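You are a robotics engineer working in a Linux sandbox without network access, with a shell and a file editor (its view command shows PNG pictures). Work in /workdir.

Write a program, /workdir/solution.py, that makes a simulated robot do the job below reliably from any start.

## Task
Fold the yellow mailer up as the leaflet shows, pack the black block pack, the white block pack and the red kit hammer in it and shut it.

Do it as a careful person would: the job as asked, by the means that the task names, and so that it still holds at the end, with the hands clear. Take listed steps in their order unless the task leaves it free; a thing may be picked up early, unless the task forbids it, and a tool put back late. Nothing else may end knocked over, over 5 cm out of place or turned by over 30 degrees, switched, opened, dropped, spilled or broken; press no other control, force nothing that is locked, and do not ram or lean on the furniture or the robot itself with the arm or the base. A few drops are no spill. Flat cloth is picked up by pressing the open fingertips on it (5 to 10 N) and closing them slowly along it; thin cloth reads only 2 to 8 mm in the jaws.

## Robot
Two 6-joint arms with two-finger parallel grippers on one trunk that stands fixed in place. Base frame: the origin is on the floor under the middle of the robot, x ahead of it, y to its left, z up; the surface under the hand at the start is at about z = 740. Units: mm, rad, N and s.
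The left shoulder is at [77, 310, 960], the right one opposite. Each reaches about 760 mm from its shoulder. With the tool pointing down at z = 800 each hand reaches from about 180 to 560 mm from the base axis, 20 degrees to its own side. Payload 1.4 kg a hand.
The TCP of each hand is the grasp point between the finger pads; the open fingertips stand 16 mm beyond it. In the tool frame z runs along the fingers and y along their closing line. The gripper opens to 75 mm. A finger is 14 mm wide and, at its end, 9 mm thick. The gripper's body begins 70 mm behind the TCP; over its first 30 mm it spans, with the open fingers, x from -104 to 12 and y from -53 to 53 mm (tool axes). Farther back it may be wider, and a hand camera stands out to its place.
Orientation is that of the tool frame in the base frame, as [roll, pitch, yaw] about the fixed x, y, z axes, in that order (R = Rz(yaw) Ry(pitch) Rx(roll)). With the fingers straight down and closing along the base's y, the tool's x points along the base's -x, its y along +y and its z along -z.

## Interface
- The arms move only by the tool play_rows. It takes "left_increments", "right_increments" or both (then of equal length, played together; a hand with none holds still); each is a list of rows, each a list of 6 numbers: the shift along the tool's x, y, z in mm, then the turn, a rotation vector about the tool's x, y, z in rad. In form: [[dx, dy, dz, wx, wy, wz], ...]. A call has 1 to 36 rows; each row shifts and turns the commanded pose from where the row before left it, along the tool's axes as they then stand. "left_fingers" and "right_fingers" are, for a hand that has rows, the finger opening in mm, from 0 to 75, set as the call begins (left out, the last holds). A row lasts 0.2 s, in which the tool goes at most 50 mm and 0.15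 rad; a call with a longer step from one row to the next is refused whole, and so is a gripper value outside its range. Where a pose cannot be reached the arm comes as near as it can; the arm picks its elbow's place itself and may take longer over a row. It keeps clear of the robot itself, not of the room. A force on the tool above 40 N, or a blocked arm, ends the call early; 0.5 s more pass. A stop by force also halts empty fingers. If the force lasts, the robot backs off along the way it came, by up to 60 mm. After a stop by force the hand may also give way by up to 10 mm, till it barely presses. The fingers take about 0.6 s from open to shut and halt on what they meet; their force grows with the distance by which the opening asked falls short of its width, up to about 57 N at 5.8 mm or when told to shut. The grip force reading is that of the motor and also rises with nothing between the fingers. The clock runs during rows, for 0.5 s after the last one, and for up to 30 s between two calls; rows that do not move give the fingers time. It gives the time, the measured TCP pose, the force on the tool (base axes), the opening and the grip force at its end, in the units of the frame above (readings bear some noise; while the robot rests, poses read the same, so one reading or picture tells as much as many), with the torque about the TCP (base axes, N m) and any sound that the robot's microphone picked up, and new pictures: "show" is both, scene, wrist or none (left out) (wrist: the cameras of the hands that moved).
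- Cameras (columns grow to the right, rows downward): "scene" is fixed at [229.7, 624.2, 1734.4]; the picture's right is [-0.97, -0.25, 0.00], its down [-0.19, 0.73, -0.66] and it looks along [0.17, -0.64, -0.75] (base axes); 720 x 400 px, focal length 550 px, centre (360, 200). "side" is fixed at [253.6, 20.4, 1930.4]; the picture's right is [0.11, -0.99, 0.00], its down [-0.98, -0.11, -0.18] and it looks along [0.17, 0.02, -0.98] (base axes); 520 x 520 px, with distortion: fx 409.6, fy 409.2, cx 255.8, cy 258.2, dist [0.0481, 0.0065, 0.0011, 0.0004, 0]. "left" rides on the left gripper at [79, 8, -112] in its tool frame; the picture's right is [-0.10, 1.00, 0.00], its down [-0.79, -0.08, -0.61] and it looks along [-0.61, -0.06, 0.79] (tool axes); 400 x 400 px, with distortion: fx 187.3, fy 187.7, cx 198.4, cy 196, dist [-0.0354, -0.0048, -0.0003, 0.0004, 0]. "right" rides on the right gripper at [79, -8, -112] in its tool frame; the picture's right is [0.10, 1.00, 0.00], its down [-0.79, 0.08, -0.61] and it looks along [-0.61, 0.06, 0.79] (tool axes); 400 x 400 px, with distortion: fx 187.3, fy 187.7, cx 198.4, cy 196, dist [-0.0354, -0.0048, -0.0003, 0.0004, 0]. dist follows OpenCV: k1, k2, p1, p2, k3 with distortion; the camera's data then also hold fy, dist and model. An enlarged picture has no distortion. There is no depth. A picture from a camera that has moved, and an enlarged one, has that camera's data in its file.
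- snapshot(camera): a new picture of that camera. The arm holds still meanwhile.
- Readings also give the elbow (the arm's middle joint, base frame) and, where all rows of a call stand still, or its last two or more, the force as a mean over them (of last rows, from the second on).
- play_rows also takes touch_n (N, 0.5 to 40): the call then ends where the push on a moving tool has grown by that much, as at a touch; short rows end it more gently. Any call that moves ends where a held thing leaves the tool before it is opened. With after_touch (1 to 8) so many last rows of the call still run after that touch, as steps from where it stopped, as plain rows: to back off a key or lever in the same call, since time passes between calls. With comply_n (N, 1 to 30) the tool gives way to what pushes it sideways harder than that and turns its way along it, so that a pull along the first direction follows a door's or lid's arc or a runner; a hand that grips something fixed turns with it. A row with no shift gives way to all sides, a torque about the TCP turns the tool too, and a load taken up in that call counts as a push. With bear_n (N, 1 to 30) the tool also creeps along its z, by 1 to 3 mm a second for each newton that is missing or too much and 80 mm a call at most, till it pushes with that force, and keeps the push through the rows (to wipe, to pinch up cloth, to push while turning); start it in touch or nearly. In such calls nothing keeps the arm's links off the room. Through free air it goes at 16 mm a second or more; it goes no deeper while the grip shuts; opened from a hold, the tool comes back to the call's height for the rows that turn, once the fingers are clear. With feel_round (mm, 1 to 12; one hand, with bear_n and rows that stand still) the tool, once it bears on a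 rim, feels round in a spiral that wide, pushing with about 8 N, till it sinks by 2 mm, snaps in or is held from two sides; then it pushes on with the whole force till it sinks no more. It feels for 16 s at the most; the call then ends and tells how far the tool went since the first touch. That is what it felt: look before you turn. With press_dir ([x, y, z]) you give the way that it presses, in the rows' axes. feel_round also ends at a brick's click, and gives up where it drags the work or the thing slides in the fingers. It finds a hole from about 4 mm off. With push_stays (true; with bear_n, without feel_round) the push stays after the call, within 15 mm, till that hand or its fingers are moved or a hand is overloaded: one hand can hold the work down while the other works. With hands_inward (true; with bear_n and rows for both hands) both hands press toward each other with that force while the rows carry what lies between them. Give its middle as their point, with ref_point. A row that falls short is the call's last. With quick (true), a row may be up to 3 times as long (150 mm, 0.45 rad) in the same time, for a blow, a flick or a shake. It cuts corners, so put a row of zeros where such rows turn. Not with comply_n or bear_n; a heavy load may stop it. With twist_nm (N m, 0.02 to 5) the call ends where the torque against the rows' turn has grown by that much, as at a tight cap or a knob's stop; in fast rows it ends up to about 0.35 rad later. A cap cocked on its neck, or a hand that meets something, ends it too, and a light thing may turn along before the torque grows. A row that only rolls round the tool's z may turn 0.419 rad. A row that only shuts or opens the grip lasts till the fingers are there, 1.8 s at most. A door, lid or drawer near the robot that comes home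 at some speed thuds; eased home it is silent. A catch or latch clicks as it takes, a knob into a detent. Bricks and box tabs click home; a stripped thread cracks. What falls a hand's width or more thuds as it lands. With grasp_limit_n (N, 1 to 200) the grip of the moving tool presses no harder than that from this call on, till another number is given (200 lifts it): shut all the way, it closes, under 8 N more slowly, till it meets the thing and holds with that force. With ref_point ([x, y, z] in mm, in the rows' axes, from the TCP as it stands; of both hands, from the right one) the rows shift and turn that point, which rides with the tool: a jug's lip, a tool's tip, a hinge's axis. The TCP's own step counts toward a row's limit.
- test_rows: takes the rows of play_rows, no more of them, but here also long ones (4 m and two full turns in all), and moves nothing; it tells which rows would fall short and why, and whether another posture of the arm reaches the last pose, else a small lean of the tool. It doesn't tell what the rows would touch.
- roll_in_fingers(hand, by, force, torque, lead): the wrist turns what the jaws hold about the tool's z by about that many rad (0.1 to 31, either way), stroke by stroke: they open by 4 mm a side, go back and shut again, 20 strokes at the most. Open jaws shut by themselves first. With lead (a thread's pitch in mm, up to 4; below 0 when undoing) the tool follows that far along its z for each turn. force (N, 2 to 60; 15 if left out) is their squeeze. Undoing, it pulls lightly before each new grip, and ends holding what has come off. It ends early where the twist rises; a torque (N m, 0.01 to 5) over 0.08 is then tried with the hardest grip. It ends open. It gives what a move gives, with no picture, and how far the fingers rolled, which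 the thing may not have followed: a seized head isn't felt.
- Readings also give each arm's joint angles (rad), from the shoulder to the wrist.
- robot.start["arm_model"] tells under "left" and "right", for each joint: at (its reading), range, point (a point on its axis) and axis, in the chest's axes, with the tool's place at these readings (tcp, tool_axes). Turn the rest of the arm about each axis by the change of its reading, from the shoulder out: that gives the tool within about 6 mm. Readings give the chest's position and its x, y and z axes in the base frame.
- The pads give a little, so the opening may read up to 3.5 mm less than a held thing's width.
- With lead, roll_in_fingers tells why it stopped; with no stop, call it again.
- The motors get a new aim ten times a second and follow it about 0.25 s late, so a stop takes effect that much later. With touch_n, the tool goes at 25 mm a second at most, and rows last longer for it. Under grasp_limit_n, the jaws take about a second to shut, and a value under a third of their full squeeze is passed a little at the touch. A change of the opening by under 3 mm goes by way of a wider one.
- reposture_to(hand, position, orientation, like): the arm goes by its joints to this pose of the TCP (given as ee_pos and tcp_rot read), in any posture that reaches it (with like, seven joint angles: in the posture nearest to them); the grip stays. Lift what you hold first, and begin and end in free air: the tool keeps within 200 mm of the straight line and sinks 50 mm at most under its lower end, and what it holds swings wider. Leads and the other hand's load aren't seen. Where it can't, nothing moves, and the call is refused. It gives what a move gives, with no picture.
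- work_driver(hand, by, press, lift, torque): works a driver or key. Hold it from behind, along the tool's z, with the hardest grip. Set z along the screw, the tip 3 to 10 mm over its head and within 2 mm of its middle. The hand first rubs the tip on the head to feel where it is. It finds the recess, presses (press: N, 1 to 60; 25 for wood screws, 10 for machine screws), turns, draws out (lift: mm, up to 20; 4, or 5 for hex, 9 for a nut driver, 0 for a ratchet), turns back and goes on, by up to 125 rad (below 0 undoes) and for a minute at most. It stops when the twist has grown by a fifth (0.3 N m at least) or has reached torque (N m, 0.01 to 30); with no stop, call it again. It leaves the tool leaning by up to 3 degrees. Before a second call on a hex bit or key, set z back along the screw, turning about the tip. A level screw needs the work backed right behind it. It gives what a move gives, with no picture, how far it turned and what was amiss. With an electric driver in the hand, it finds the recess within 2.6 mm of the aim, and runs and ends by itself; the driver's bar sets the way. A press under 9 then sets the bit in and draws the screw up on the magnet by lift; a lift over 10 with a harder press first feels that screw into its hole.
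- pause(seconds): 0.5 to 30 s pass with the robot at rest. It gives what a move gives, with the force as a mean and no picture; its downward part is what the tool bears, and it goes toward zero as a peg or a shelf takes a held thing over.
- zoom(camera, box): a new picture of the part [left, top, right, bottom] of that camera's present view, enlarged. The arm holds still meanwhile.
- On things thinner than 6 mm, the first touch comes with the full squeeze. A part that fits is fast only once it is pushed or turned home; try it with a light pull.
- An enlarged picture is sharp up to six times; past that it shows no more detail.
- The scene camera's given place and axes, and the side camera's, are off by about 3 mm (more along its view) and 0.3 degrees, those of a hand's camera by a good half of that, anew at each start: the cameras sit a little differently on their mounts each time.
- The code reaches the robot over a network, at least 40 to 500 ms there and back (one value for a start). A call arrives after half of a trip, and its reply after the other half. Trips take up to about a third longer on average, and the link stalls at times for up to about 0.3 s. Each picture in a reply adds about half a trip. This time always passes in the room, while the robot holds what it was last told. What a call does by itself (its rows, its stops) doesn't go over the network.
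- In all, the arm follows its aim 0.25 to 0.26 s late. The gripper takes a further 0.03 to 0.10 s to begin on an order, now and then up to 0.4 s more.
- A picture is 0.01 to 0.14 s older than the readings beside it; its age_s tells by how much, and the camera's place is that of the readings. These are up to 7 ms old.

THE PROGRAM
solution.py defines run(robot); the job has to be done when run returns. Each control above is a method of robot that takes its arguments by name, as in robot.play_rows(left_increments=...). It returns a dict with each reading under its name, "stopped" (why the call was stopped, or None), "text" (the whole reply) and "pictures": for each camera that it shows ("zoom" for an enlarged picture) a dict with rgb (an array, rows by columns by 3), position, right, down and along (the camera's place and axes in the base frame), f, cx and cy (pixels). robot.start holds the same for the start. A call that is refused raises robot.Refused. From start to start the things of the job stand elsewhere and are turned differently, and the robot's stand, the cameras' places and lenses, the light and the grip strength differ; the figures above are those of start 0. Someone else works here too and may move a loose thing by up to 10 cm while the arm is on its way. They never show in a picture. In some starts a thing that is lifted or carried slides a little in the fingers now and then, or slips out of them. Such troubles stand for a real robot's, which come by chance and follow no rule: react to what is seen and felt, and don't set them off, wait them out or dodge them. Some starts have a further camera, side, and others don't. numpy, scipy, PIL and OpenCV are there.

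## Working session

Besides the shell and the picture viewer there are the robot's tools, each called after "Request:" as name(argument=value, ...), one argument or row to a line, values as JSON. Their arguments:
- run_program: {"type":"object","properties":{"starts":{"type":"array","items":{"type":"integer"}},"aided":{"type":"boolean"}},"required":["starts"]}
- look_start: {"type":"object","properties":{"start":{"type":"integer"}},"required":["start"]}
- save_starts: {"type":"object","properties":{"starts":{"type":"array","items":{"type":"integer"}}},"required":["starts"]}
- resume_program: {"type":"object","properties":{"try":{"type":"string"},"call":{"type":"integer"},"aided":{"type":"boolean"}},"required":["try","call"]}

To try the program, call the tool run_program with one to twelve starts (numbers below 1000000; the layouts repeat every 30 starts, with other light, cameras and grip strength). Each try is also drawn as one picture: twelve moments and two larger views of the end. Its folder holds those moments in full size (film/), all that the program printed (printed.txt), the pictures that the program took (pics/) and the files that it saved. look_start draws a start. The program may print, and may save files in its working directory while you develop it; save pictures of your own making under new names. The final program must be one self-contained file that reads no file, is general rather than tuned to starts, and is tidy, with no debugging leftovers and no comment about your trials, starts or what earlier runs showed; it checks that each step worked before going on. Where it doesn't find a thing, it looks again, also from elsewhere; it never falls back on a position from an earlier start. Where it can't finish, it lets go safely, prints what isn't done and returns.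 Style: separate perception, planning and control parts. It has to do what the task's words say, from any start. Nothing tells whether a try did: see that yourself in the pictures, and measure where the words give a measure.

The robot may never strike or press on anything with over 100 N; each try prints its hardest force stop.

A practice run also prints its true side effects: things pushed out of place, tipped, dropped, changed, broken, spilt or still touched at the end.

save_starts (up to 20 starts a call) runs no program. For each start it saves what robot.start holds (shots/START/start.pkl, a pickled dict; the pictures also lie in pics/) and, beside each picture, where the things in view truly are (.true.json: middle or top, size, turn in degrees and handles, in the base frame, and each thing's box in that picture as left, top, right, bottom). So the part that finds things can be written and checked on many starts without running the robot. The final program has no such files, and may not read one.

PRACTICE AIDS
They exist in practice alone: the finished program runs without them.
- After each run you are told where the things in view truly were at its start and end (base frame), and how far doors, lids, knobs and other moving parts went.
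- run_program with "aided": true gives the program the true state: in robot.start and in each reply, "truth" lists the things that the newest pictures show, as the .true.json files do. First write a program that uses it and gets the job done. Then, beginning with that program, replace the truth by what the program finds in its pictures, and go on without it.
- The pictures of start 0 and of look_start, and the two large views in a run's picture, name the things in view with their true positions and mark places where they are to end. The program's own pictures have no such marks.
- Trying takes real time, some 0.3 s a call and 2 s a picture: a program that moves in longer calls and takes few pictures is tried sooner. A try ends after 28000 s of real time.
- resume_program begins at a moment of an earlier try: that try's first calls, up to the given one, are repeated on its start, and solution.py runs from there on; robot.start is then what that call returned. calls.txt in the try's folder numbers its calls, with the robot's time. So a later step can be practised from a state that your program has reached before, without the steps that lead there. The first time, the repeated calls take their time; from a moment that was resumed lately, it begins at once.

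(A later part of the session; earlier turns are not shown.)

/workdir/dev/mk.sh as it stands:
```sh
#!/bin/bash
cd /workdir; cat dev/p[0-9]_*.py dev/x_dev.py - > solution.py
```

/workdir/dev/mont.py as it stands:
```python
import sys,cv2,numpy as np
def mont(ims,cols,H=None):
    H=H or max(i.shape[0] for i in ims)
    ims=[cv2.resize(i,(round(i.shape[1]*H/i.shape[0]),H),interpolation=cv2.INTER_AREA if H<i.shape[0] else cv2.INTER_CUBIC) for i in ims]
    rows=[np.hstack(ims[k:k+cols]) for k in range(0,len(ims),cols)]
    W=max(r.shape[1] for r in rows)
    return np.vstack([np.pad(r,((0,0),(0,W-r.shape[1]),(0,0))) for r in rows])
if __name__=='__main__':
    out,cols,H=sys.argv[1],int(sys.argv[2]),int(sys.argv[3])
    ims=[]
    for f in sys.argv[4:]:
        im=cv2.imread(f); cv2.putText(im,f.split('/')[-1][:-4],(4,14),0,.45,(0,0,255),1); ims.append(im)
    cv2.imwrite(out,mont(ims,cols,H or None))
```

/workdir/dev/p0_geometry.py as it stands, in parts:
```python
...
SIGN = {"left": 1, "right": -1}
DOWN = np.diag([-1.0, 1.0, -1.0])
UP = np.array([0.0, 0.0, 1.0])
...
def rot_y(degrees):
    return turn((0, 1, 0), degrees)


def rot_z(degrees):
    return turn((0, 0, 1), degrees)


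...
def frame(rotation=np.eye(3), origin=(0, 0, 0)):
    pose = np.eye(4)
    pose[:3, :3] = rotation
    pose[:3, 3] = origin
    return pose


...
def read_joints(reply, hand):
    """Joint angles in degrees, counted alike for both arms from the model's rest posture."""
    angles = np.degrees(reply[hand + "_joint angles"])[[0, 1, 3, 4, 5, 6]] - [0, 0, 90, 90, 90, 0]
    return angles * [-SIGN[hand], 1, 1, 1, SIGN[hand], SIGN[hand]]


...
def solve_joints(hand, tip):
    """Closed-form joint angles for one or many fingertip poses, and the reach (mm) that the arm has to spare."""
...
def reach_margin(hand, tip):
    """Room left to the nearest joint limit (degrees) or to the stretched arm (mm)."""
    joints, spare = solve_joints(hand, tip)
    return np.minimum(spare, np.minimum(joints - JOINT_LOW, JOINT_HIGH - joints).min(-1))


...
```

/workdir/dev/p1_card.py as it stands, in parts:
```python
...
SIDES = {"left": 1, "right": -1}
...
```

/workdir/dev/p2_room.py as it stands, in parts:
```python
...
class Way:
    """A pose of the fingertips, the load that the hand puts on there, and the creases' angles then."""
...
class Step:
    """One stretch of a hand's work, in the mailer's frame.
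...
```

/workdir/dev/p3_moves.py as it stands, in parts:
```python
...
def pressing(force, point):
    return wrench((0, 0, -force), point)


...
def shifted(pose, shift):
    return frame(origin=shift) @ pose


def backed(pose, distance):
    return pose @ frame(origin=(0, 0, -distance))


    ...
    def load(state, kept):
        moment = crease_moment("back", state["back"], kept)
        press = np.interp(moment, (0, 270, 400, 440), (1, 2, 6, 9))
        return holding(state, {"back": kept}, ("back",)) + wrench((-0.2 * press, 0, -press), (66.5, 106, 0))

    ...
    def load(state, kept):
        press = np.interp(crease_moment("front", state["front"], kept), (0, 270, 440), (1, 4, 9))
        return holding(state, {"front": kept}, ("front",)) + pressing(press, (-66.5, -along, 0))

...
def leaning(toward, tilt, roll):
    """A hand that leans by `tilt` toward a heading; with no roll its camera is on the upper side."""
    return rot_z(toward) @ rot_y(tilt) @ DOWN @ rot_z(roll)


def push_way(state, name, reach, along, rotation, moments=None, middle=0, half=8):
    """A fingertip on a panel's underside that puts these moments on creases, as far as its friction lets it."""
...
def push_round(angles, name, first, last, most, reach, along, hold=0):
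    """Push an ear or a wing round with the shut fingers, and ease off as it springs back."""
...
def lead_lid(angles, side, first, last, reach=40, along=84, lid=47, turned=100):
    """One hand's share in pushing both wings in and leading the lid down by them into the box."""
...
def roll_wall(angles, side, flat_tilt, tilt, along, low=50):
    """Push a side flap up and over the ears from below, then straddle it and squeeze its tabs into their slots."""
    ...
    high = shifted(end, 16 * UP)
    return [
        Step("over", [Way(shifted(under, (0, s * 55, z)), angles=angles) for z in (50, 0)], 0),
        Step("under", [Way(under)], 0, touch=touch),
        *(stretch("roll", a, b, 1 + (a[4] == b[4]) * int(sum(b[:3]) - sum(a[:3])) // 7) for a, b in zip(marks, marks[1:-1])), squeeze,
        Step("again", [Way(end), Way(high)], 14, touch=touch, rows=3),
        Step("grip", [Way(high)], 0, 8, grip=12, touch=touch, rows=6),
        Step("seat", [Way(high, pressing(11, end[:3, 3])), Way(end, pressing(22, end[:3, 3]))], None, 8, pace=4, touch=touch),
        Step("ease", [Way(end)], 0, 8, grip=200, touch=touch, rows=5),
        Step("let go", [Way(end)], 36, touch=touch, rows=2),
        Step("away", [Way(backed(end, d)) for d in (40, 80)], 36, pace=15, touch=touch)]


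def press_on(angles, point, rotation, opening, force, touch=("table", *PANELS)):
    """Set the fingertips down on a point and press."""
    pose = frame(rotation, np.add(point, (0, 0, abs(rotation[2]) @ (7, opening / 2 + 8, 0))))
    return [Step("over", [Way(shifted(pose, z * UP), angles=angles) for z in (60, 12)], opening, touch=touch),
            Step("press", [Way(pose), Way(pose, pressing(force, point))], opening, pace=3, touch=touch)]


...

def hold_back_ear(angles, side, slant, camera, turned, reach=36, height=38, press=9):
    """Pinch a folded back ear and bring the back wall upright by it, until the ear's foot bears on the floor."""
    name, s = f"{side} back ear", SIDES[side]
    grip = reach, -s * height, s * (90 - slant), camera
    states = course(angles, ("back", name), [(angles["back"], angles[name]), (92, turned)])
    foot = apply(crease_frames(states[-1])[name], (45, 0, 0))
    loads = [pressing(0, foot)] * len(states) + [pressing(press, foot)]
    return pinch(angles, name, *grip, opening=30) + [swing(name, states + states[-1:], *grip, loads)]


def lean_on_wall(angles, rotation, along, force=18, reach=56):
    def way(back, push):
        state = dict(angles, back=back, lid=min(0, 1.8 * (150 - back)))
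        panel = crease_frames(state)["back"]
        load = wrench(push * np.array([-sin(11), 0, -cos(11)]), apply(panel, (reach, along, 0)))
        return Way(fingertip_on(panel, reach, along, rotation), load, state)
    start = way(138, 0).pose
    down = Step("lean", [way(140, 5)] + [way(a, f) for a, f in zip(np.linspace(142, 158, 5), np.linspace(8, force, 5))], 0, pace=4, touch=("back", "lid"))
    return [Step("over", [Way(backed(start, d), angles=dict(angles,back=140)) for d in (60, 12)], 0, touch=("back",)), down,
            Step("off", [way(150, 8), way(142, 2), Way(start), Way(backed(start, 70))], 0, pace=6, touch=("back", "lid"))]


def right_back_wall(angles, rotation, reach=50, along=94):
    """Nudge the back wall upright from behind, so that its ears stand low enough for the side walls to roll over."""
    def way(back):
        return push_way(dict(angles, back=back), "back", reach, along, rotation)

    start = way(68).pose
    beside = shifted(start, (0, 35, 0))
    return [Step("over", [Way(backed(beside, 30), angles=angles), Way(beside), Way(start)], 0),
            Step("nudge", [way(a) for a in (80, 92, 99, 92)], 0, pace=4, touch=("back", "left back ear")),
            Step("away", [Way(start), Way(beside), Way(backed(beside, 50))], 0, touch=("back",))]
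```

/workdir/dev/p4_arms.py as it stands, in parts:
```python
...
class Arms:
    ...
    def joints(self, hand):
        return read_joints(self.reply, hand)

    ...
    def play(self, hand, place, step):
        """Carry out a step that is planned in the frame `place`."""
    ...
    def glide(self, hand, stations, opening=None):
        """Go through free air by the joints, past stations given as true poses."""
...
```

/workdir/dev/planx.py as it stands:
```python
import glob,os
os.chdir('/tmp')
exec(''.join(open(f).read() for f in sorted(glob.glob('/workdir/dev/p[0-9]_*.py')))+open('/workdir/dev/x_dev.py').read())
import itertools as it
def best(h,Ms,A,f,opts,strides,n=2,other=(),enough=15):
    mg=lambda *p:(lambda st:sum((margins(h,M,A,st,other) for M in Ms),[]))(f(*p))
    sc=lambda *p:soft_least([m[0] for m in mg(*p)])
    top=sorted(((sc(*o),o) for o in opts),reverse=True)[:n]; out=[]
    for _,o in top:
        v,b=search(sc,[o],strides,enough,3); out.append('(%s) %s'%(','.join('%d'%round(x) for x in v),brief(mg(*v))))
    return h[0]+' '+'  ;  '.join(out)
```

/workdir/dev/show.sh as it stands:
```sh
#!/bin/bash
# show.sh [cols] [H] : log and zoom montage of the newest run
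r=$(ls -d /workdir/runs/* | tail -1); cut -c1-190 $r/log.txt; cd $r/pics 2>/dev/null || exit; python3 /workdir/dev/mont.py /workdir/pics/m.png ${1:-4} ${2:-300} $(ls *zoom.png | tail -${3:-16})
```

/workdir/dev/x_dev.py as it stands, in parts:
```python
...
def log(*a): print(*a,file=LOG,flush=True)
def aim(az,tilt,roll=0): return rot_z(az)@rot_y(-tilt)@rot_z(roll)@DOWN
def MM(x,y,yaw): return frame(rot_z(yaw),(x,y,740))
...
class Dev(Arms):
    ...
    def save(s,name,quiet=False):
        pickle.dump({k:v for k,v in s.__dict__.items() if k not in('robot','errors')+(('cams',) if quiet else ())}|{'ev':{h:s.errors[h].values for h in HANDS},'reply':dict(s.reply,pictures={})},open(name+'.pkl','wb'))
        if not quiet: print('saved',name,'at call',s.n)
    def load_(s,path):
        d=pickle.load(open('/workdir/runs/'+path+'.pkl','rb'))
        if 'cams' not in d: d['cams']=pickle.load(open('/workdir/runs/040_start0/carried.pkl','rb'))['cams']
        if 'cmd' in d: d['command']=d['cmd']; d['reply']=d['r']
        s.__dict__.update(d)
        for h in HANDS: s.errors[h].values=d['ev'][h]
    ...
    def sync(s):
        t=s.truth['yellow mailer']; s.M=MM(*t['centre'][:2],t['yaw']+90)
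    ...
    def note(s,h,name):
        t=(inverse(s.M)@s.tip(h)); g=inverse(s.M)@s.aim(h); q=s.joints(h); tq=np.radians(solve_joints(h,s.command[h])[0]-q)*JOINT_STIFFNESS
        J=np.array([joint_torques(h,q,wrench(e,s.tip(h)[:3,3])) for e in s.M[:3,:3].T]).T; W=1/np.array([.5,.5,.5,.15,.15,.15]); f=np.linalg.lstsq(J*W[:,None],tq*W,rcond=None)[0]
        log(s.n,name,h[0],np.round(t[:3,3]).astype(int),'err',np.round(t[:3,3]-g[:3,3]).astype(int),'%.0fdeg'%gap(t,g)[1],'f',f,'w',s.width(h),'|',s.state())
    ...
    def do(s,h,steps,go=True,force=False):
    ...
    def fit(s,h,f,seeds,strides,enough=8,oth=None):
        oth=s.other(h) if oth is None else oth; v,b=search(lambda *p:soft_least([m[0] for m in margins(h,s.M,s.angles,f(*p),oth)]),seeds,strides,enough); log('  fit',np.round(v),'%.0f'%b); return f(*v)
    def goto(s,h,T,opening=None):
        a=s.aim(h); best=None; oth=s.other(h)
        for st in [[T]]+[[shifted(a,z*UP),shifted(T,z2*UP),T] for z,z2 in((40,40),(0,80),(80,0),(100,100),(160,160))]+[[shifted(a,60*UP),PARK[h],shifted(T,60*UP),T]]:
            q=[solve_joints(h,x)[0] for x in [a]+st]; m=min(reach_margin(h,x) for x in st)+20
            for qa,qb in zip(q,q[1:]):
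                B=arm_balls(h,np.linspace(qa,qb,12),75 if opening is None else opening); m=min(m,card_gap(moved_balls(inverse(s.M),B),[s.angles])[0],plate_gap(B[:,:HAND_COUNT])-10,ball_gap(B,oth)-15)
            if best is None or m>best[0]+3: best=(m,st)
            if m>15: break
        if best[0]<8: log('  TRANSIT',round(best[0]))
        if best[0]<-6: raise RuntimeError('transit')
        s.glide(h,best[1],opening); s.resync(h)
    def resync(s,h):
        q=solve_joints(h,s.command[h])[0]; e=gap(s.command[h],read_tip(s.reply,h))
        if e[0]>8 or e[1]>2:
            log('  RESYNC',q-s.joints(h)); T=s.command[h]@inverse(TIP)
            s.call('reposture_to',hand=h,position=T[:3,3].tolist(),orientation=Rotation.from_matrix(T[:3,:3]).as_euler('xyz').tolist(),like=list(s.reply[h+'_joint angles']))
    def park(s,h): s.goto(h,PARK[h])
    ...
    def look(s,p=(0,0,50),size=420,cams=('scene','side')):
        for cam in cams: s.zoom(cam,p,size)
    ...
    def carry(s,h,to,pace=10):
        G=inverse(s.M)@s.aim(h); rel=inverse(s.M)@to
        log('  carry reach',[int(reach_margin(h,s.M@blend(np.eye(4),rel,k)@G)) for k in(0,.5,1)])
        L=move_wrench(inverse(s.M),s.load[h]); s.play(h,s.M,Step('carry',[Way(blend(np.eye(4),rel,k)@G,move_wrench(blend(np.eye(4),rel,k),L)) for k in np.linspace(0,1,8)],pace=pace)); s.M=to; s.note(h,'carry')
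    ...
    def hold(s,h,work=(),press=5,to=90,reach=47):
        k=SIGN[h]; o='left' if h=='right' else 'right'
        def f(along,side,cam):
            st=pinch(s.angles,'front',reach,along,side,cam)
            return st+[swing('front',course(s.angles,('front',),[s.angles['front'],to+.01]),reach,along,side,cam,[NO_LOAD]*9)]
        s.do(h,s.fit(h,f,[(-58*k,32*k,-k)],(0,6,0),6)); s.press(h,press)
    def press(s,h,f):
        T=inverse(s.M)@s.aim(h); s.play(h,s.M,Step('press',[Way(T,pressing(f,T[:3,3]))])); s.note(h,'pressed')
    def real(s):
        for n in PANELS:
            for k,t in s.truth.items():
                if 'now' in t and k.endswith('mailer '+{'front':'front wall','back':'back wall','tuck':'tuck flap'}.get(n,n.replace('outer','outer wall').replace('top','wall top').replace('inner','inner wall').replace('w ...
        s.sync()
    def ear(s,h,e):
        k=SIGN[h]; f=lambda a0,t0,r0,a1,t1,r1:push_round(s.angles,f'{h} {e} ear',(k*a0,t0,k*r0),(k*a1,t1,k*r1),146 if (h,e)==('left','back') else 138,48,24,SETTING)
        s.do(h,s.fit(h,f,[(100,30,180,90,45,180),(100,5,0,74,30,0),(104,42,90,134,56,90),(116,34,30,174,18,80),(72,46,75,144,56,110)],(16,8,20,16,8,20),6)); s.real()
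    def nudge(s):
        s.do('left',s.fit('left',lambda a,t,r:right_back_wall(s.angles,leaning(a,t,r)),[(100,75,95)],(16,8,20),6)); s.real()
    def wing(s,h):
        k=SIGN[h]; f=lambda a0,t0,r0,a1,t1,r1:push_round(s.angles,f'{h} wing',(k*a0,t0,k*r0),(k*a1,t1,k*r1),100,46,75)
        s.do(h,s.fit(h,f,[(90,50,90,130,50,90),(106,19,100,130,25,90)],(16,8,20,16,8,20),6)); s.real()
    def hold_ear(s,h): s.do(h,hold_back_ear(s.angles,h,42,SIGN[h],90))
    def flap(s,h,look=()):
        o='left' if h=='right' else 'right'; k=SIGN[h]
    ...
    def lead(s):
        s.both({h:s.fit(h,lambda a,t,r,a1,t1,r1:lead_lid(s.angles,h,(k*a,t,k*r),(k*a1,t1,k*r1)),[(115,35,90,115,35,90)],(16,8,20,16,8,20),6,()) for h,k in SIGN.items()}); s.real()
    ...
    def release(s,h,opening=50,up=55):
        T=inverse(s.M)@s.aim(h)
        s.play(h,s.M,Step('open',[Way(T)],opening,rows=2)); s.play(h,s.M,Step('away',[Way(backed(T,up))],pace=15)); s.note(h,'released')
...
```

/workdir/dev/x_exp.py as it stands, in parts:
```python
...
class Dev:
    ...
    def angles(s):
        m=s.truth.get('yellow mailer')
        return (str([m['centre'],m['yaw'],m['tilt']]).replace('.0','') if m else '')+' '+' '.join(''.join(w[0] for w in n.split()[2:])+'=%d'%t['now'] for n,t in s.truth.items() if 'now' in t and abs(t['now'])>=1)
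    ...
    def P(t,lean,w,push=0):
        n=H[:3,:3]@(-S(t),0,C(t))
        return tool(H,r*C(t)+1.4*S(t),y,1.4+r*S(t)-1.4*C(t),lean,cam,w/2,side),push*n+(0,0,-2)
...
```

```bash
cd /workdir; dev/mk.sh <<'E'
def run(robot):
    d=Dev(robot); d.load_('071_start0/nudged'); d.last={}; d.real(); h='left'
    def bw(t=''): log(t,{k[14:]:v['now'] for k,v in d.truth.items() if ('back w' in k or 'left' in k) and 'now' in v and 'wing' not in k and 'ear' not in k})
    d.glide(h,[shifted(d.aim(h),80*UP)])
    R=rot_y(-30)@DOWN; P=lambda z:frame(R,(-8,105,z)); t=('left outer','left top','left inner','left front ear','left back ear')
    d.do(h,[Step('over',[Way(P(100)),Way(P(90))],30),Step('down',[Way(P(46))],30,pace=6,touch=t)],force=True); bw()
    d.play(h,d.M,Step('x',[Way(P(46))],0,grip=12,rows=6)); bw('grip')
    for f in(8,14,20):
        d.play(h,d.M,Step('x',[Way(P(42),pressing(f,P(35)[:3,3]))],pace=4)); d.note(h,'slide'); bw()
    d.play(h,d.M,Step('x',[Way(P(35))],rows=2)); bw('eased')
    d.play(h,d.M,Step('x',[Way(P(35))],30,rows=4)); bw('open')
    d.play(h,d.M,Step('x',[Way(P(100))],30)); d.note(h,'off'); bw(); d.save('pressed')
    Q=frame(R@rot_z(0),(-8,102,75+3.5)); d.play(h,d.M,Step('x',[Way(shifted(Q,15*UP))],0,rows=4))
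    for f in(4,10,18):
        d.play(h,d.M,Step('x',[Way(Q,pressing(f,Q[:3,3]))],pace=4)); d.note(h,'rim'); bw()
    d.play(h,d.M,Step('x',[Way(Q),Way(shifted(Q,15*UP))],pace=4)); bw('off')
E
```

```text
(no output)
```

Request:
resume_program(
  try="071_start0",
  call=196,
  aided=true,
)

```text
start 0: the program ran to its end; ended at 579 s after 17 calls; force stops 0; side effects: kitbox front is still touched; picture: runs/072_start0/film.png
truly, at the start (base frame, mm): yellow mailer middle [382.0, -214.0, 741.0], turned -98.0 degrees; black block pack middle [414.0, 159.0, 756.0], turned -121.0 degrees; yellow mailer inside top [386.0, -214.0, 743.0], turned -98.0 degrees; white block pack middle [490.0, 122.0, 756.0], turned -118.0 degrees; red kit hammer middle [605.0, 65.0, 756.0], turned -26.0 degrees; black two-by-six brick middle [374.0, 441.0, 746.0], turned -91.0 degrees; black two-by-six brick middle [324.0, 438.0, 746.0], turned 92.0 degrees; yellow two-by-two brick middle [423.0, 453.0, 746.0], turned 95.0 degrees; white base plate middle [380.0, 579.0, 742.0], turned -88.0 degrees; black two-by-four brick middle [426.0, 395.0, 746.0], turned 86.0 degrees; yellow mailer front wall middle [282.0, -200.0, 741.0], turned to 0.0 degrees (shut 90.0, open 0.0); black two-by-four brick middle [374.0, 364.0, 746.0], turned 88.0 degrees; black two-by-four brick middle [324.0, 362.0, 746.0], turned -90.0 degrees; yellow mailer left front ear middle [302.0, -66.0, 741.0], turned to -0.0 degrees (shut 90.0, open 0.0); yellow mailer left outer wall middle [403.0, -71.0, 741.0], turned to 0.0 degrees (shut 90.0, open 0.0); black two-by-four brick middle [420.0, 329.0, 746.0], turned -88.0 degrees
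truly, at the end (base frame, mm): yellow mailer middle [398.0, -253.0, 741.0], turned -100.0 degrees; black block pack middle [414.0, 160.0, 756.0], turned -121.0 degrees; yellow mailer inside top [402.0, -253.0, 743.0], turned -100.0 degrees; white block pack middle [490.0, 122.0, 756.0], turned -118.0 degrees; red kit hammer middle [605.0, 66.0, 756.0], turned -26.0 degrees; yellow mailer left wall top middle [416.0, -149.0, 813.0], turned to 79.8 degrees (shut 90.0, open 0.0); yellow mailer right front ear middle [343.0, -352.0, 777.0], turned to 85.2 degrees (shut 90.0, open 0.0); yellow mailer left inner wall middle [416.0, -153.0, 779.0], turned to 99.6 degrees (shut 90.0, open 0.0); yellow mailer left outer wall middle [417.0, -146.0, 777.0], turned to 89.7 degrees (shut 90.0, open 0.0); yellow mailer front wall middle [331.0, -241.0, 777.0], turned to 87.7 degrees (shut 90.0, open 0.0); yellow mailer left front ear middle [379.0, -143.0, 777.0], turned to 89.6 degrees (shut 90.0, open 0.0); yellow mailer left back ear middle [453.0, -155.0, 777.0], turned to 89.6 degrees (shut 90.0, open 0.0); yellow mailer left lid wing middle [490.0, -143.0, 878.0], turned to 0.4 degrees (shut 90.0, open 0.0); yellow mailer right outer wall middle [374.0, -394.0, 742.0], turned to 0.3 degrees (shut 90.0, open 0.0); yellow mailer lid middle [469.0, -265.0, 877.0], turned to 0.0 degrees (shut 90.0, open 0.0); yellow mailer back wall middle [465.0, -264.0, 777.0], turned to 87.9 degrees (shut 90.0, open 0.0)
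truly, parts that move: yellow mailer front wall turns from 90 (shut) to 0 (open) degrees: 0 at the start, 0 to 90.1 on the way, 87.7 at the end; yellow mailer left front ear turns from 90 (shut) to 0 (open) degrees: -0 at the start, -0 to 90 on the way, 89.6 at the end; yellow mailer left outer wall turns from 90 (shut) to 0 (open) degrees: 0 at the start, 0 to 90.3 on the way, 89.7 at the end; yellow mailer left wall top turns from 90 (shut) to 0 (open) degrees: 74.4 at the start, 73 to 79.8 on the way, 79.8 at the end; yellow mailer right front ear turns from 90 (shut) to 0 (open) degrees: 85.2 at the start, 85.2 to 85.2 on the way, 85.2 at the end; yellow mailer left inner wall turns from 90 (shut) to 0 (open) degrees: 104.8 at the start, 99.5 to 107 on the way, 99.6 at the end; yellow mailer left back ear turns from 90 (shut) to 0 (open) degrees: 89.6 at the start, 89.6 to 90 on the way, 89.6 at the end; yellow mailer left lid wing turns from 90 (shut) to 0 (open) degrees: 0.4 at the start, 0.4 to 0.4 on the way, 0.4 at the end
saved pressed at call 208
```

```bash
cd /workdir; dev/show.sh 3 400 2
```

```text
201 down l [ -8 103  53] err [ 0 -2  7] 1deg f [ 0.8 -0.2 -1.9] w 30.0 | [398, -253, 741, -10, 0] lwt=73 liw=105 low=89 lfe=89 rfe=85 lbe=89 fw=87 bw=87
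 {'left wall top': 73.4, 'left inner wall': 105.8, 'left outer wall': 89.8, 'back wall': 87.9}
grip {'left wall top': 73.0, 'left inner wall': 107.0, 'left outer wall': 89.9, 'back wall': 87.9}
203 slide l [ -9 104  47] err [-1 -1  5] 1deg f [ 0.5 -0.2 -9.4] w 9.0 | [398, -253, 741, -10, 0] 
 {'left wall top': 73.1, 'left inner wall': 107.0, 'left outer wall': 89.9, 'back wall': 87.9}
204 slide l [-11 105  45] err [-3  0  3] 1deg f [  0.3  -0.3 -15.1] w 9.0 | [398, -253, 741, -10, 0] 
 {'left wall top': 73.2, 'left inner wall': 106.9, 'left outer wall': 89.9, 'back wall': 87.9}
205 slide l [-13 107  42] err [-5  2  0] 1deg f [  0.   -0.3 -20.7] w 9.0 | [398, -253, 741, -10, 0] lwt=75
 {'left wall top': 75.3, 'left inner wall': 104.9, 'left outer wall': 89.8, 'back wall': 87.9}
eased {'left wall top': 75.9, 'left inner wall': 104.2, 'left outer wall': 89.8, 'back wall': 87.9}
open {'left wall top': 75.0, 'left inner wall': 104.3, 'left outer wall': 89.8, 'back wall': 87.9}
208 off l [-10 105  95] err [-2  0 -5] 0deg f [-0.3  0.4  1.2] w 29.8 | [398, -253, 741, -10, 0] liw=104
 {'left wall top': 74.9, 'left inner wall': 104.3, 'left outer wall': 89.8}
210 rim l [-14 106  78] err [-6  4 -1] 1deg f [ 0.8 -0.5 -4.6] w 0.0 | [398, -253, 741, -10, 0] 
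 {'left wall top': 75.0, 'left inner wall': 104.2, 'left outer wall': 90.3}
211 rim l [-14 107  76] err [-6  5 -3] 2deg f [  0.5  -0.5 -10.3] w 0.0 | [398, -253, 741, -10, 0] lwt=77 liw=101
 {'left wall top': 77.4, 'left inner wall': 101.9, 'left outer wall': 90.3}
   TEXT heard: click, click
212 rim l [-17 107  74] err [-9  5 -5] 3deg f [  0.3  -0.3 -18.2] w 0.0 | [398, -253, 741, -10, 0] lwt=79 liw=99
 {'left wall top': 79.8, 'left inner wall': 99.5, 'left outer wall': 90.3, 'back wall': 87.9}
off {'left wall top': 79.8, 'left inner wall': 99.6, 'left outer wall': 89.7}
```

```bash
cd /workdir
python3 - <<'E'
import re
p='dev/p3_moves.py'; s=open(p).read()
s=s.replace('Step("ease", [Way(end)], 0, 8, grip=200, touch=touch, rows=5)','Step("ease", [Way(end)], None, 8, touch=touch)')
i=s.index('def right_back_wall'); s=s[:i]
i=s.index('def hold_back_ear'); j=s.index('def lean_on_wall'); s=s[:i]+s[j:]
s+='''def right_back_wall(angles, side, rotation, reach=34, along=60):
    """Nudge the back wall upright by a wing of the lid, so that its ears no longer prop up the side wall's rim."""
    name = f"{side} wing"

    def way(back, bend):
        state = dict(angles, back=back, lid=angles.get("lid", 0) + bend, **{name: angles.get(name, 0) + bend})
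        return push_way(state, name, reach, -SIDES[side] * along, rotation, {name: 3 * max(bend, 0)})

    start = way(76, -4).pose
    beside = shifted(start, (0, SIDES[side] * 40, 0))
    return [Step("over", [Way(backed(beside, 30), angles=dict(angles, back=80)), Way(beside), Way(start)], 0),
            Step("nudge", [way(82, 0), way(88, 4), way(88, 14), way(88, 0)], 0, pace=6, touch=(name,)),
            Step("away", [Way(start), Way(beside), Way(backed(beside, 30))], 0, pace=15, touch=(name,))]


def press_rim(angles, side, tilt, along, force=20):
    """Press a double wall down by its rim, so that its tabs click home."""
    point = (along, SIDES[side] * 101, 75)
    touch = [f"{side} {part}" for part in ("outer", "top", "inner", "front ear", "back ear")]
    steps = press_on(angles, point, rot_y(-tilt) @ DOWN, 0, force, touch)
    steps[0].ways[0].pose = backed(steps[0].ways[1].pose, 25)
    on = steps[1].ways[0].pose
    return steps + [Step("off", [Way(on), Way(backed(on, 35))], 0, pace=6, touch=touch)]
'''
open(p,'w').write(s)
p='dev/x_dev.py'; s=open(p).read()
i=s.index('    def nudge(s):'); j=s.index('    def wing(s,h):')
s=s[:i]+'''    def nudge(s,h):
        k=SIGN[h]; s.do(h,s.fit(h,lambda a,t,r:right_back_wall(s.angles,h,leaning(k*a,t,k*r)),[(90,50,90),(106,19,100)],(16,8,20),6)); s.real()
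    def rim(s,h):
        s.do(h,s.fit(h,lambda t,u:press_rim(s.angles,h,t,u),[(28,-10)],(4,0),6)); s.real()
'''+s[j:]
s=s.replace("    def hold_ear(s,h): s.do(h,hold_back_ear(s.angles,h,42,SIGN[h],90))\n","")
open(p,'w').write(s)
E
cat > /tmp/a.py <<'E'
exec(open('/workdir/dev/planx.py').read())
A={'front':88,'back':84,'left front ear':90,'left back ear':90,'left outer':90,'left top':75,'left inner':105,'right front ear':90,'right back ear':90,'right outer':90,'right top':75,'right inner':105}
for h,M in(('left',MM(400,-255,-10)),('right',MM(400,-140,-12)),('right',MM(400,-255,-10))):
    k=SIGN[h]
    print(best(h,[M],A,lambda a,t,r:right_back_wall(A,h,leaning(k*a,t,k*r)),[(a,t,r) for a in(70,90,110) for t in(20,35,50) for r in(-90,0,60,90,120,180)],(16,8,20),3))
    print(best(h,[M],A,lambda t,u:press_rim(A,h,t,u),[(28,-10)],(4,0),1))
A={'front':88,'back':86,'left front ear':90,'left back ear':90,'left outer':90,'left top':80,'left inner':100,'right front ear':85,'right back ear':85}
for M in(MM(400,-140,-12),MM(400,-140,0),MM(400,-180,-10),MM(400,-255,-10)):
    print(best('right',[M],A,lambda a,b,c:roll_wall(A,'right',a,b,c),[(0,24,-8)],(4,4,0),1))
E
python3 /tmp/a.py
```

```text
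l (98,88,75) 6 left wing@nudge | 10 left wing@over  ;  (102,96,100) 5 left wing@nudge | 9 left wing@over  ;  (94,94,140) 7 left wing@nudge | 9 left wing@over
l (60,-10) 9 left top@off | 9 left top@press
r (90,43,60) 7 right wing@nudge | 7 right wing@over  ;  (90,41,75) 7 right wing@nudge | 7 reach@away  ;  (90,40,75) 7 right wing@nudge | 8 right wing@over
r (38,-10) 9 right top@off | 9 right top@press
r (106,31,85) 0 right wing@over | 2 right wing@nudge  ;  (110,52,80) 0 right wing@over | 2 right wing@nudge  ;  (106,31,85) 0 right wing@over | 2 right wing@nudge
r (38,-10) 9 right top@off | 9 right top@press
r (0,24,-8) 5 right front ear@squeeze | 6 right front ear@ease
r (16,24,-8) 5 right front ear@squeeze | 6 right front ear@ease
r (16,24,-8) 5 right front ear@squeeze | 6 right front ear@ease
r (24,24,-8) 5 right front ear@squeeze | 6 right front ear@ease
```

```bash
cd /workdir; sed -i 's/\[(90,50,90),(106,19,100)\],(16,8,20),6)); s.real()\n    def rim/XX/' dev/x_dev.py; python3 - <<'E'
p='/workdir/dev/x_dev.py'; s=open(p).read()
s=s.replace("leaning(k*a,t,k*r)),[(90,50,90),(106,19,100)],(16,8,20),6))","leaning(k*a,t,k*r)),[(90,43,70),(98,80,80)],(16,8,20),3))").replace("[(28,-10)],(4,0),6)","[(28,-10)],(4,0),3)")
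open(p,'w').write(s)
E
ls runs/072_start0/*.pkl | tail -3; dev/mk.sh <<'E'
def run(robot):
    d=Dev(robot); d.load_('072_start0/a213'); d.last={}; d.real(); d.park('left')
    d.press('right',0); d.release('right'); d.park('right'); d.real()
    d.hold('left',press=1,to=88); d.sync(); d.carry('left',MM(400,-150,-10)); d.press('left',6); d.real()
    d.ear('right','back'); d.save('ear')
    log({k:v for k,v in d.angles.items() if abs(v)>2})
    d.flap('right'); d.save('caught'); d.nudge('right'); d.rim('right'); d.park('right'); d.real(); d.look(); d.save('right_flap'); log({k:v for k,v in d.angles.items() if abs(v)>2})
E
```

```text
runs/072_start0/a212.pkl
runs/072_start0/a213.pkl
runs/072_start0/pressed.pkl
```

Request:
resume_program(
  try="072_start0",
  call=213,
  aided=true,
)

```text
start 0: the program ran to its end; ended at 706 s after 52 calls; force stops 0; side effects: kitbox front is still touched; picture: runs/073_start0/film.png
truly, at the start (base frame, mm): yellow mailer middle [382.0, -214.0, 741.0], turned -98.0 degrees; black block pack middle [414.0, 159.0, 756.0], turned -121.0 degrees; yellow mailer inside top [386.0, -214.0, 743.0], turned -98.0 degrees; white block pack middle [490.0, 122.0, 756.0], turned -118.0 degrees; red kit hammer middle [605.0, 65.0, 756.0], turned -26.0 degrees; black two-by-six brick middle [374.0, 441.0, 746.0], turned -91.0 degrees; black two-by-six brick middle [324.0, 438.0, 746.0], turned 92.0 degrees; yellow two-by-two brick middle [423.0, 453.0, 746.0], turned 95.0 degrees; white base plate middle [380.0, 579.0, 742.0], turned -88.0 degrees; black two-by-four brick middle [426.0, 395.0, 746.0], turned 86.0 degrees; yellow mailer front wall middle [282.0, -200.0, 741.0], turned to 0.0 degrees (shut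 90.0, open 0.0); black two-by-four brick middle [374.0, 364.0, 746.0], turned 88.0 degrees; black two-by-four brick middle [324.0, 362.0, 746.0], turned -90.0 degrees; yellow mailer left front ear middle [302.0, -66.0, 741.0], turned to -0.0 degrees (shut 90.0, open 0.0); yellow mailer left outer wall middle [403.0, -71.0, 741.0], turned to 0.0 degrees (shut 90.0, open 0.0); black two-by-four brick middle [420.0, 329.0, 746.0], turned -88.0 degrees
truly, at the end (base frame, mm): yellow mailer middle [408.0, -140.0, 742.0], turned -97.0 degrees; black block pack middle [414.0, 160.0, 756.0], turned -121.0 degrees; yellow mailer inside top [412.0, -140.0, 743.0], turned -97.0 degrees; white block pack middle [490.0, 122.0, 756.0], turned -118.0 degrees; red kit hammer middle [605.0, 66.0, 756.0], turned -26.0 degrees; yellow mailer front wall middle [342.0, -132.0, 777.0], turned to 89.2 degrees (shut 90.0, open 0.0); yellow mailer left wall top middle [421.0, -35.0, 813.0], turned to 78.7 degrees (shut 90.0, open 0.0); yellow mailer left inner wall middle [420.0, -39.0, 779.0], turned to 100.6 degrees (shut 90.0, open 0.0); yellow mailer left outer wall middle [421.0, -32.0, 777.0], turned to 89.7 degrees (shut 90.0, open 0.0); yellow mailer left back ear middle [459.0, -40.0, 777.0], turned to 89.6 degrees (shut 90.0, open 0.0); yellow mailer back wall middle [476.0, -148.0, 777.0], turned to 87.0 degrees (shut 90.0, open 0.0); yellow mailer left lid wing middle [488.0, -25.0, 878.0], turned to 0.4 degrees (shut 90.0, open 0.0); yellow mailer lid middle [474.0, -148.0, 877.0], turned to 6.9 degrees (shut 90.0, open 0.0); yellow mailer right front ear middle [360.0, -240.0, 776.0], turned to 89.6 degrees (shut 90.0, open 0.0); yellow mailer right inner wall middle [397.0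, -241.0, 777.0], turned to 87.4 degrees (shut 90.0, open 0.0); yellow mailer right wall top middle [396.0, -244.0, 812.0], turned to 92.0 degrees (shut 90.0, open 0.0)
truly, parts that move: yellow mailer front wall turns from 90 (shut) to 0 (open) degrees: 0 at the start, 0 to 89.2 on the way, 89.2 at the end; yellow mailer left front ear turns from 90 (shut) to 0 (open) degrees: -0 at the start, -0 to -0 on the way, -0 at the end; yellow mailer left outer wall turns from 90 (shut) to 0 (open) degrees: 0 at the start, 0 to 90.3 on the way, 89.7 at the end; yellow mailer right front ear turns from 90 (shut) to 0 (open) degrees: 85.2 at the start, 85.1 to 90 on the way, 89.6 at the end; yellow mailer left back ear turns from 90 (shut) to 0 (open) degrees: 89.6 at the start, 89.6 to 90 on the way, 89.6 at the end; yellow mailer left lid wing turns from 90 (shut) to 0 (open) degrees: 0.4 at the start, 0.4 to 0.4 on the way, 0.4 at the end; yellow mailer left wall top turns from 90 (shut) to 0 (open) degrees: 73.4 at the start, 73.1 to 79.8 on the way, 78.7 at the end; yellow mailer left inner wall turns from 90 (shut) to 0 (open) degrees: 105.8 at the start, 99.6 to 107.1 on the way, 100.6 at the end
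saved ear at call 232
saved caught at call 252
saved right_flap at call 265
```

```bash
cd /workdir; dev/show.sh 3 400 2
```

```text
215 pressed r [-71 -60  51] err [-1  0  2] 1deg f [ 0.6  0.9 -3. ] w 2.2 | [398, -253, 742, -10, 0] rfe=85 fw=87 bw=87 rbe=-22 liw=99 lwt=79
217 released r [-74 -88  95] err [-2  0  0] 1deg f [ 0.3  0.1 -0.3] w 49.3 | [398, -253, 741, -10, 0] 
  fit [-58  32  -1] 9
221 down l [-69  62  52] err [-1  4  3] 0deg f [ 0.5 -1.3 -1.7] w 35.5 | [398, -253, 741, -10, 0] low=89 lbe=89
222 close l [-68  60  53] err [0 2 5] 0deg f [ 0.5 -1.2 -1.9] w 2.4 | [404, -253, 742, -10, 0] 
223 swing l [-68  61  52] err [0 3 4] 0deg f [ 0.3 -1.  -1.5] w 2.4 | [404, -253, 742, -10, 0] 
224 pressed l [-67  60  53] err [1 2 4] 0deg f [ 0.3 -1.  -2.6] w 2.4 | [404, -253, 742, -10, 0] 
  carry reach [50, 61, 64]
225 carry l [-75  55  49] err [ 0 -1  1] 0deg f [ 0.1  0.2 -1.1] w 2.4 | [397, -159, 742, -10, 0] 
226 pressed l [-75  56  48] err [-1 -1  0] 0deg f [-0.3  0.3 -5.7] w 2.4 | [397, -158, 742, -10, 0] 
  fit [ 88.  40.  92. 118.  64.  90.] 4
230 push r [ 33 -77  25] err [ 3 -2 -2] 1deg f [ 0.6  2.3 -0.7] w 0.1 | [398, -157, 742, -10, 0] rbe=140
231 back r [  20 -120   32] err [-1  0  5] 0deg f [ 0.9  1.6 -1.9] w 0.1 | [398, -157, 742, -10, 0] rbe=84
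{'front': 87.6, 'back': 87.9, 'left front ear': 89.6, 'left back ear': 89.6, 'left outer': 89.7, 'left top': 79.5, 'left inner': 99.8, 'right front ear': 85.1, 'right back ear': 83.7}
  fit [ 0. 26. -8.] 3
233 tipped l [-73  75  55] err [ 0  1 -1] 1deg f [ 0.1 -0.2  0.1] w 2.4 | [399, -154, 761, -10, 11] 
236 under r [ -11 -236   16] err [-3 -2  0] 1deg f [ 0.7  0.9 -0.5] w 0.1 | [399, -154, 761, -10, 11] row=-2
237 down l [-73  69  48] err [ 0  4 -1] 1deg f [-0.3 -0.7 -6.5] w 2.4 | [400, -152, 741, -9, 0] riw=4 rwt=5 row=9
238 roll r [  -5 -186  113] err [ 3 -4  4] 1deg f [ 0.8  2.7 -2.6] w 0.1 | [400, -152, 741, -9, 0] riw=9 rwt=9 row=48
239 roll r [  -5 -182  115] err [3 0 4] 1deg f [ 1.1  2.1 -2.7] w 74.8 | [400, -152, 742, -9, 0] row=68 rfe=87 rbe=87
240 roll r [  -7 -128  117] err [1 1 4] 1deg f [ 1.2  2.7 -3.3] w 74.7 | [400, -152, 742, -9, 0] row=90 rfe=90 rbe=90
241 roll r [ -8 -97  96] err [0 3 4] 1deg f [ 1.3  2.  -4.9] w 74.8 | [400, -152, 741, -9, 0] rwt=39 riw=13
242 roll r [ -8 -85  67] err [0 3 5] 1deg f [ 2.1  2.7 -7.5] w 74.7 | [400, -152, 741, -9, 0] rwt=73
243 roll r [-11 -95  41] err [-3  5  1] 2deg f [ 1.3  0.2 -7.4] w 74.8 | [400, -152, 741, -9, 0] rwt=98 riw=25
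244 roll r [-13 -96  36] err [-5  5  1] 2deg f [ 1.9 -0.2 -8.1] w 50.4 | [400, -152, 741, -10, 0] riw=45
245 roll r [-13 -96  30] err [-5  5  0] 2deg f [ 1.3 -0.9 -5.8] w 27.2 | [399, -153, 741, -10, 0] riw=61
246 squeeze r [ -12 -104   30] err [-4  1  2] 1deg f [ 2.5  0.1 -4.9] w 8.6 | [400, -153, 742, -10, 0] riw=109 rwt=70
247 again r [ -11 -103   45] err [-3  1  0] 1deg f [ 1.  -0.3 -1.5] w 14.8 | [399, -153, 742, -10, 0] 
248 grip r [  -9 -104   47] err [-1  1  2] 0deg f [ 1.4 -0.  -3.1] w 9.0 | [399, -153, 742, -10, 0] rwt=68 riw=111
   TEXT heard: click, click
249 seat r [ -17 -107   29] err [-9 -2  1] 2deg f [  2.    0.3 -27.2] w 9.8 | [399, -153, 741, -10, 0] riw=99 rwt=81
250 ease r [ -10 -104   32] err [-2  0  3] 1deg f [ 2.4  0.2 -5.4] w 9.5 | [399, -153, 741, -10, 0] 
251 let go r [ -10 -105   31] err [-2  0  2] 1deg f [ 1.7  0.2 -3.8] w 35.9 | [399, -154, 741, -10, 0] 
  fit [106.  75.  70.] 3
   TEXT right hand out of reach, approached as far as the arm can: row 19 (row 19: joint 4 at its end (1 is at the shoulder); short by 28.0 mm and 0.122 rad)
  RESYNC [-3.4 15.7 -0.6 -9.8  5.6  3.7]
256 nudge r [  82 -135  134] err [ 0 -3  2] 1deg f [ 0.6  1.8 -0.5] w 0.1 | [398, -154, 743, -10, 1] rlw=1 l=1
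  fit [ 28 -10] 8
   TEXT right hand out of reach, approached as far as the arm can: row 3 (row 3: joint 4 at its end (1 is at the shoulder); short by 11.0 mm and 0.0 rad)
  RESYNC [ 47.1 -54.9  69.7 -66.8 -83.7 -27.6]
   TEXT the left forearm leant on something, up to 5 N
262 off r [ -28 -100  106] err [-2  1 -3] 1deg f [-0.7 -0.5  2.3] w 0.1 | [408, -140, 742, -7, 0] rwt=92 fw=89 riw=87 rlw=42
{'front': 89.2, 'back': 87.0, 'lid': 6.9, 'left front ear': 89.6, 'left back ear': 89.6, 'left outer': 89.7, 'left top': 78.7, 'left inner': 100.6, 'right front ear': 89.6, 'right outer': 89
```

```bash
cd /workdir; python3 - <<'E'
import pickle,numpy as np
np.set_printoptions(precision=1,suppress=True)
D=pickle.load(open('runs/073_start0/caught.pkl','rb')); print(D['ev'])
S=pickle.load(open('shots/0/start.pkl','rb'))
for h in('left','right'): print([np.degrees(j['range']).round(1).tolist() for j in S['arm_model'][h]['joints']] if isinstance(S['arm_model'][h],dict) and 'joints' in S['arm_model'][h] else S['arm_model'][h])
for n in(253,254,255):
    D=pickle.load(open(f'runs/073_start0/a{n}.pkl','rb')); print(np.degrees(D['reply']['right_joint angles']))
E
cat > /tmp/a.py <<'E'
exec(open('/workdir/dev/planx.py').read())
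D=pickle.load(open('/workdir/runs/073_start0/a253.pkl','rb')); print(solve_joints('right',D['command']['right']),read_joints(D['reply'],'right'))
E
python3 /tmp/a.py
```

```text
{'left': array([-0.9, -2.1,  3. , -2. ,  0.4, -1.2,  0.8, -0.3, -8. ,  0.8,  1.9,
        0.5, -0.1,  0.1, -0. ]), 'right': array([ 0.2, -0.2,  1.2, -0.6, -0.5,  4.3,  2.1,  0.5,  4.2,  0.4,  1.2,
       -0.7, -0.1,  0.1, -0. ])}
{'at': [-0.51941, 0.43982, 0.0, 1.39434, 1.29748, 1.58563, -0.51557], 'range': [[-2.58309, 3.01942], [-1.53589, 2.05949], [0.0, 0.0], [0.03491, 3.05433], [-1.53589, 1.53589], [0.03491, 3.10669], [-2.05949, 2.05949]], 'point': [[60.0, 300.0, -40.9], [77.4, 309.9, 0.0], [77.4, 309.9, 0.0], [175.0, 365.7, 238.9], [393.9, 490.9, 233.0], [428.8, 510.9, 159.4], [394.5, 491.9, 123.7]], 'axis': [[0.0, 0.0, -1.0], [-0.4964, 0.8681, 0.0], [0.0, 0.0, 0.0], [-0.4964, 0.8681, 0.0], [-0.4964, 0.8681, 0.0], [0.868, 0.4964, 0.0099], [-0.0012, -0.0178, 0.9998]], 'slides': [False, False, False, False, False, False, False], 'tcp': [350.7, 494.1, -7.3], 'tool_axes': [[-1.0, -0.004, -0.0013], [-0.004, 0.9998, 0.0178], [0.0012, 0.0178, -0.9998]]}
{'at': [0.48799, 0.18605, 0.0, 1.61373, 1.34129, 1.56678, 0.48887], 'range': [[-2.58309, 3.01942], [-1.53589, 2.05949], [0.0, 0.0], [0.03491, 3.05433], [-1.53589, 1.53589], [0.03491, 3.10669], [-2.05949, 2.05949]], 'point': [[60.0, -300.0, -40.9], [77.7, -290.6, 0.0], [77.7, -290.6, 0.0], [120.8, -267.7, 259.4], [343.6, -149.5, 262.2], [378.5, -131.0, 188.3], [343.6, -149.3, 152.9]], 'axis': [[0.0, 0.0, 1.0], [-0.4688, 0.8833, 0.0], [0.0, 0.0, 0.0], [-0.4688, 0.8833, 0.0], [-0.4688, 0.8833, 0.0], [-0.8833, -0.4688, -0.0004], [-0.0015, 0.0038, -1.0]], 'slides': [False, False, False, False, False, False, False], 'tcp': [299.4, -148.8, 22.0], 'tool_axes':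 [[-1.0, 0.0009, 0.0015], [0.0009, 1.0, 0.0038], [-0.0015, 0.0038, -1.0]]}
[-31.2  46.5   0.   69.2  87.2  22.3  -1.8]
[-34.5  62.6   0.   68.8  77.3  17.2  -5. ]
[-26.   51.5   0.   90.7  35.7  14.8  26.3]
(array([-34.6,  62.2, -21.4, -12.6,  73.3,   5.4]), np.float64(57.9766585535142)) [-31.2  46.5 -20.8  -2.8  67.7   1.8]
```

```bash
cd /workdir; python3 - <<'E'
p='/workdir/dev/x_dev.py'; s=open(p).read()
s=s.replace("m=min(reach_margin(h,x) for x in st)+20\n","m=99\n            if len(st)>1 and min(reach_margin(h,x) for x in st[:-1])<6: continue\n")
s=s.replace("log('  RESYNC',q-s.joints(h));","log('  RESYNC',q-s.joints(h)); raise RuntimeError('resync');")
open(p,'w').write(s)
E
cat > /tmp/a.py <<'E'
exec(open('/workdir/dev/planx.py').read())
A={'front':88,'back':88,'left front ear':90,'left back ear':90,'left outer':90,'left top':80,'left inner':100,'right front ear':90,'right back ear':90,'right outer':90,'right top':80,'right inner':100}
M=MM(400,-150,-10)
for h,k in SIGN.items():
    print(best(h,[M],A,lambda a0,t0,r0,a1,t1,r1:push_round(A,f'{h} wing',(k*a0,t0,k*r0),(k*a1,t1,k*r1),100,46,75),[(90,50,90,130,50,90),(106,19,100,130,25,90)],(16,8,20,16,8,20),2,enough=6))
A.update({'left wing':49,'right wing':49,'lid':8})
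for h,k in SIGN.items():
    print(best(h,[M],A,lambda a,t,r,a1,t1,r1:lead_lid(A,h,(k*a,t,k*r),(k*a1,t1,k*r1)),[(115,35,90,115,35,90)],(16,8,20,16,8,20),1,enough=6))
E
python3 /tmp/a.py; dev/mk.sh <<'E'
def run(robot):
    d=Dev(robot); d.load_('073_start0/caught'); d.last={}; d.real()
    d.wing('right'); d.park('right'); d.press('left',0); d.release('left'); d.park('left'); d.real()
    d.hold('right',to=88); d.real(); d.wing('left'); d.park('left'); d.press('right',0); d.release('right'); d.park('right'); d.real(); d.look(size=350); d.save('wings')
    log({k:v for k,v in d.angles.items() if k in('lid','left wing','right wing','back')})
    d.lead(); d.look(size=350); d.save('led')
    log({k:v for k,v in d.angles.items() if k in('lid','left wing','right wing','back')})
E
```

```text
l (106,42,85,130,50,90) 7 left wing@over | 8 left wing@push  ;  (130,21,90,130,25,90) 0 left wing@over | 1 reach@over
r (106,19,100,130,25,90) 7 right wing@push | 9 right wing@over  ;  (102,42,90,130,50,90) 7 right wing@push | 9 right wing@over
l (115,35,90,115,35,90) 11 left wing@lid | 11 left wing@wings
r (115,35,90,115,35,90) 11 right wing@lid | 11 right wing@wings
```

Request:
resume_program(
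  try="073_start0",
  call=252,
  aided=true,
)

```text
start 0: the program ran to its end; ended at 753 s after 36 calls; force stops 0; side effects: none; picture: runs/074_start0/film.png
truly, at the start (base frame, mm): yellow mailer middle [382.0, -214.0, 741.0], turned -98.0 degrees; black block pack middle [414.0, 159.0, 756.0], turned -121.0 degrees; yellow mailer inside top [386.0, -214.0, 743.0], turned -98.0 degrees; white block pack middle [490.0, 122.0, 756.0], turned -118.0 degrees; red kit hammer middle [605.0, 65.0, 756.0], turned -26.0 degrees; black two-by-six brick middle [374.0, 441.0, 746.0], turned -91.0 degrees; black two-by-six brick middle [324.0, 438.0, 746.0], turned 92.0 degrees; yellow two-by-two brick middle [423.0, 453.0, 746.0], turned 95.0 degrees; white base plate middle [380.0, 579.0, 742.0], turned -88.0 degrees; black two-by-four brick middle [426.0, 395.0, 746.0], turned 86.0 degrees; yellow mailer front wall middle [282.0, -200.0, 741.0], turned to 0.0 degrees (shut 90.0, open 0.0); black two-by-four brick middle [374.0, 364.0, 746.0], turned 88.0 degrees; black two-by-four brick middle [324.0, 362.0, 746.0], turned -90.0 degrees; yellow mailer left front ear middle [302.0, -66.0, 741.0], turned to -0.0 degrees (shut 90.0, open 0.0); yellow mailer left outer wall middle [403.0, -71.0, 741.0], turned to 0.0 degrees (shut 90.0, open 0.0); black two-by-four brick middle [420.0, 329.0, 746.0], turned -88.0 degrees
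truly, at the end (base frame, mm): yellow mailer middle [287.0, -151.0, 741.0], turned -106.0 degrees; black block pack middle [414.0, 160.0, 756.0], turned -121.0 degrees; yellow mailer inside top [291.0, -152.0, 743.0], turned -106.0 degrees; white block pack middle [490.0, 122.0, 756.0], turned -118.0 degrees; red kit hammer middle [605.0, 66.0, 756.0], turned -26.0 degrees; yellow mailer right lid wing middle [308.0, -284.0, 878.0], turned to 12.6 degrees (shut 90.0, open 0.0); yellow mailer left lid wing middle [371.0, -47.0, 878.0], turned to 20.4 degrees (shut 90.0, open 0.0); yellow mailer right wall top middle [259.0, -252.0, 813.0], turned to 83.7 degrees (shut 90.0, open 0.0); yellow mailer left wall top middle [315.0, -49.0, 813.0], turned to 78.9 degrees (shut 90.0, open 0.0); yellow mailer right back ear middle [293.0, -261.0, 775.0], turned to 89.6 degrees (shut 90.0, open 0.0); yellow mailer lid middle [347.0, -167.0, 877.0], turned to 1.5 degrees (shut 90.0, open 0.0); yellow mailer right outer wall middle [258.0, -255.0, 777.0], turned to 89.7 degrees (shut 90.0, open 0.0); yellow mailer right inner wall middle [260.0, -248.0, 778.0], turned to 95.7 degrees (shut 90.0, open 0.0); yellow mailer left back ear middle [350.0, -59.0, 775.0], turned to 89.6 degrees (shut 90.0, open 0.0); yellow mailer tuck flap middle [343.0, -166.0, 974.0], turned to -1.0 degrees (shut 90.0, open 0.0); yellow mailer left outer wall middle [316.0, -46.0, 777.0], turned to 89.7 degrees (shut 90.0, open 0.0)
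truly, parts that move: yellow mailer front wall turns from 90 (shut) to 0 (open) degrees: 0 at the start, 0 to 91.1 on the way, 91.1 at the end; yellow mailer left front ear turns from 90 (shut) to 0 (open) degrees: -0 at the start, -0 to 89.6 on the way, 89.6 at the end; yellow mailer left outer wall turns from 90 (shut) to 0 (open) degrees: 0 at the start, 0 to 89.7 on the way, 89.7 at the end; yellow mailer left wall top turns from 90 (shut) to 0 (open) degrees: 79.7 at the start, 78.9 to 79.7 on the way, 78.9 at the end; yellow mailer right front ear turns from 90 (shut) to 0 (open) degrees: 85.2 at the start, 85.1 to 90 on the way, 89.6 at the end; yellow mailer left inner wall turns from 90 (shut) to 0 (open) degrees: 99.6 at the start, 99.6 to 100.5 on the way, 100.5 at the end; yellow mailer left back ear turns from 90 (shut) to 0 (open) degrees: 89.6 at the start, 89.6 to 89.6 on the way, 89.6 at the end; yellow mailer left lid wing turns from 90 (shut) to 0 (open) degrees: 0.4 at the start, 0.4 to 45.5 on the way, 20.4 at the end
saved wings at call 280
saved led at call 288
```

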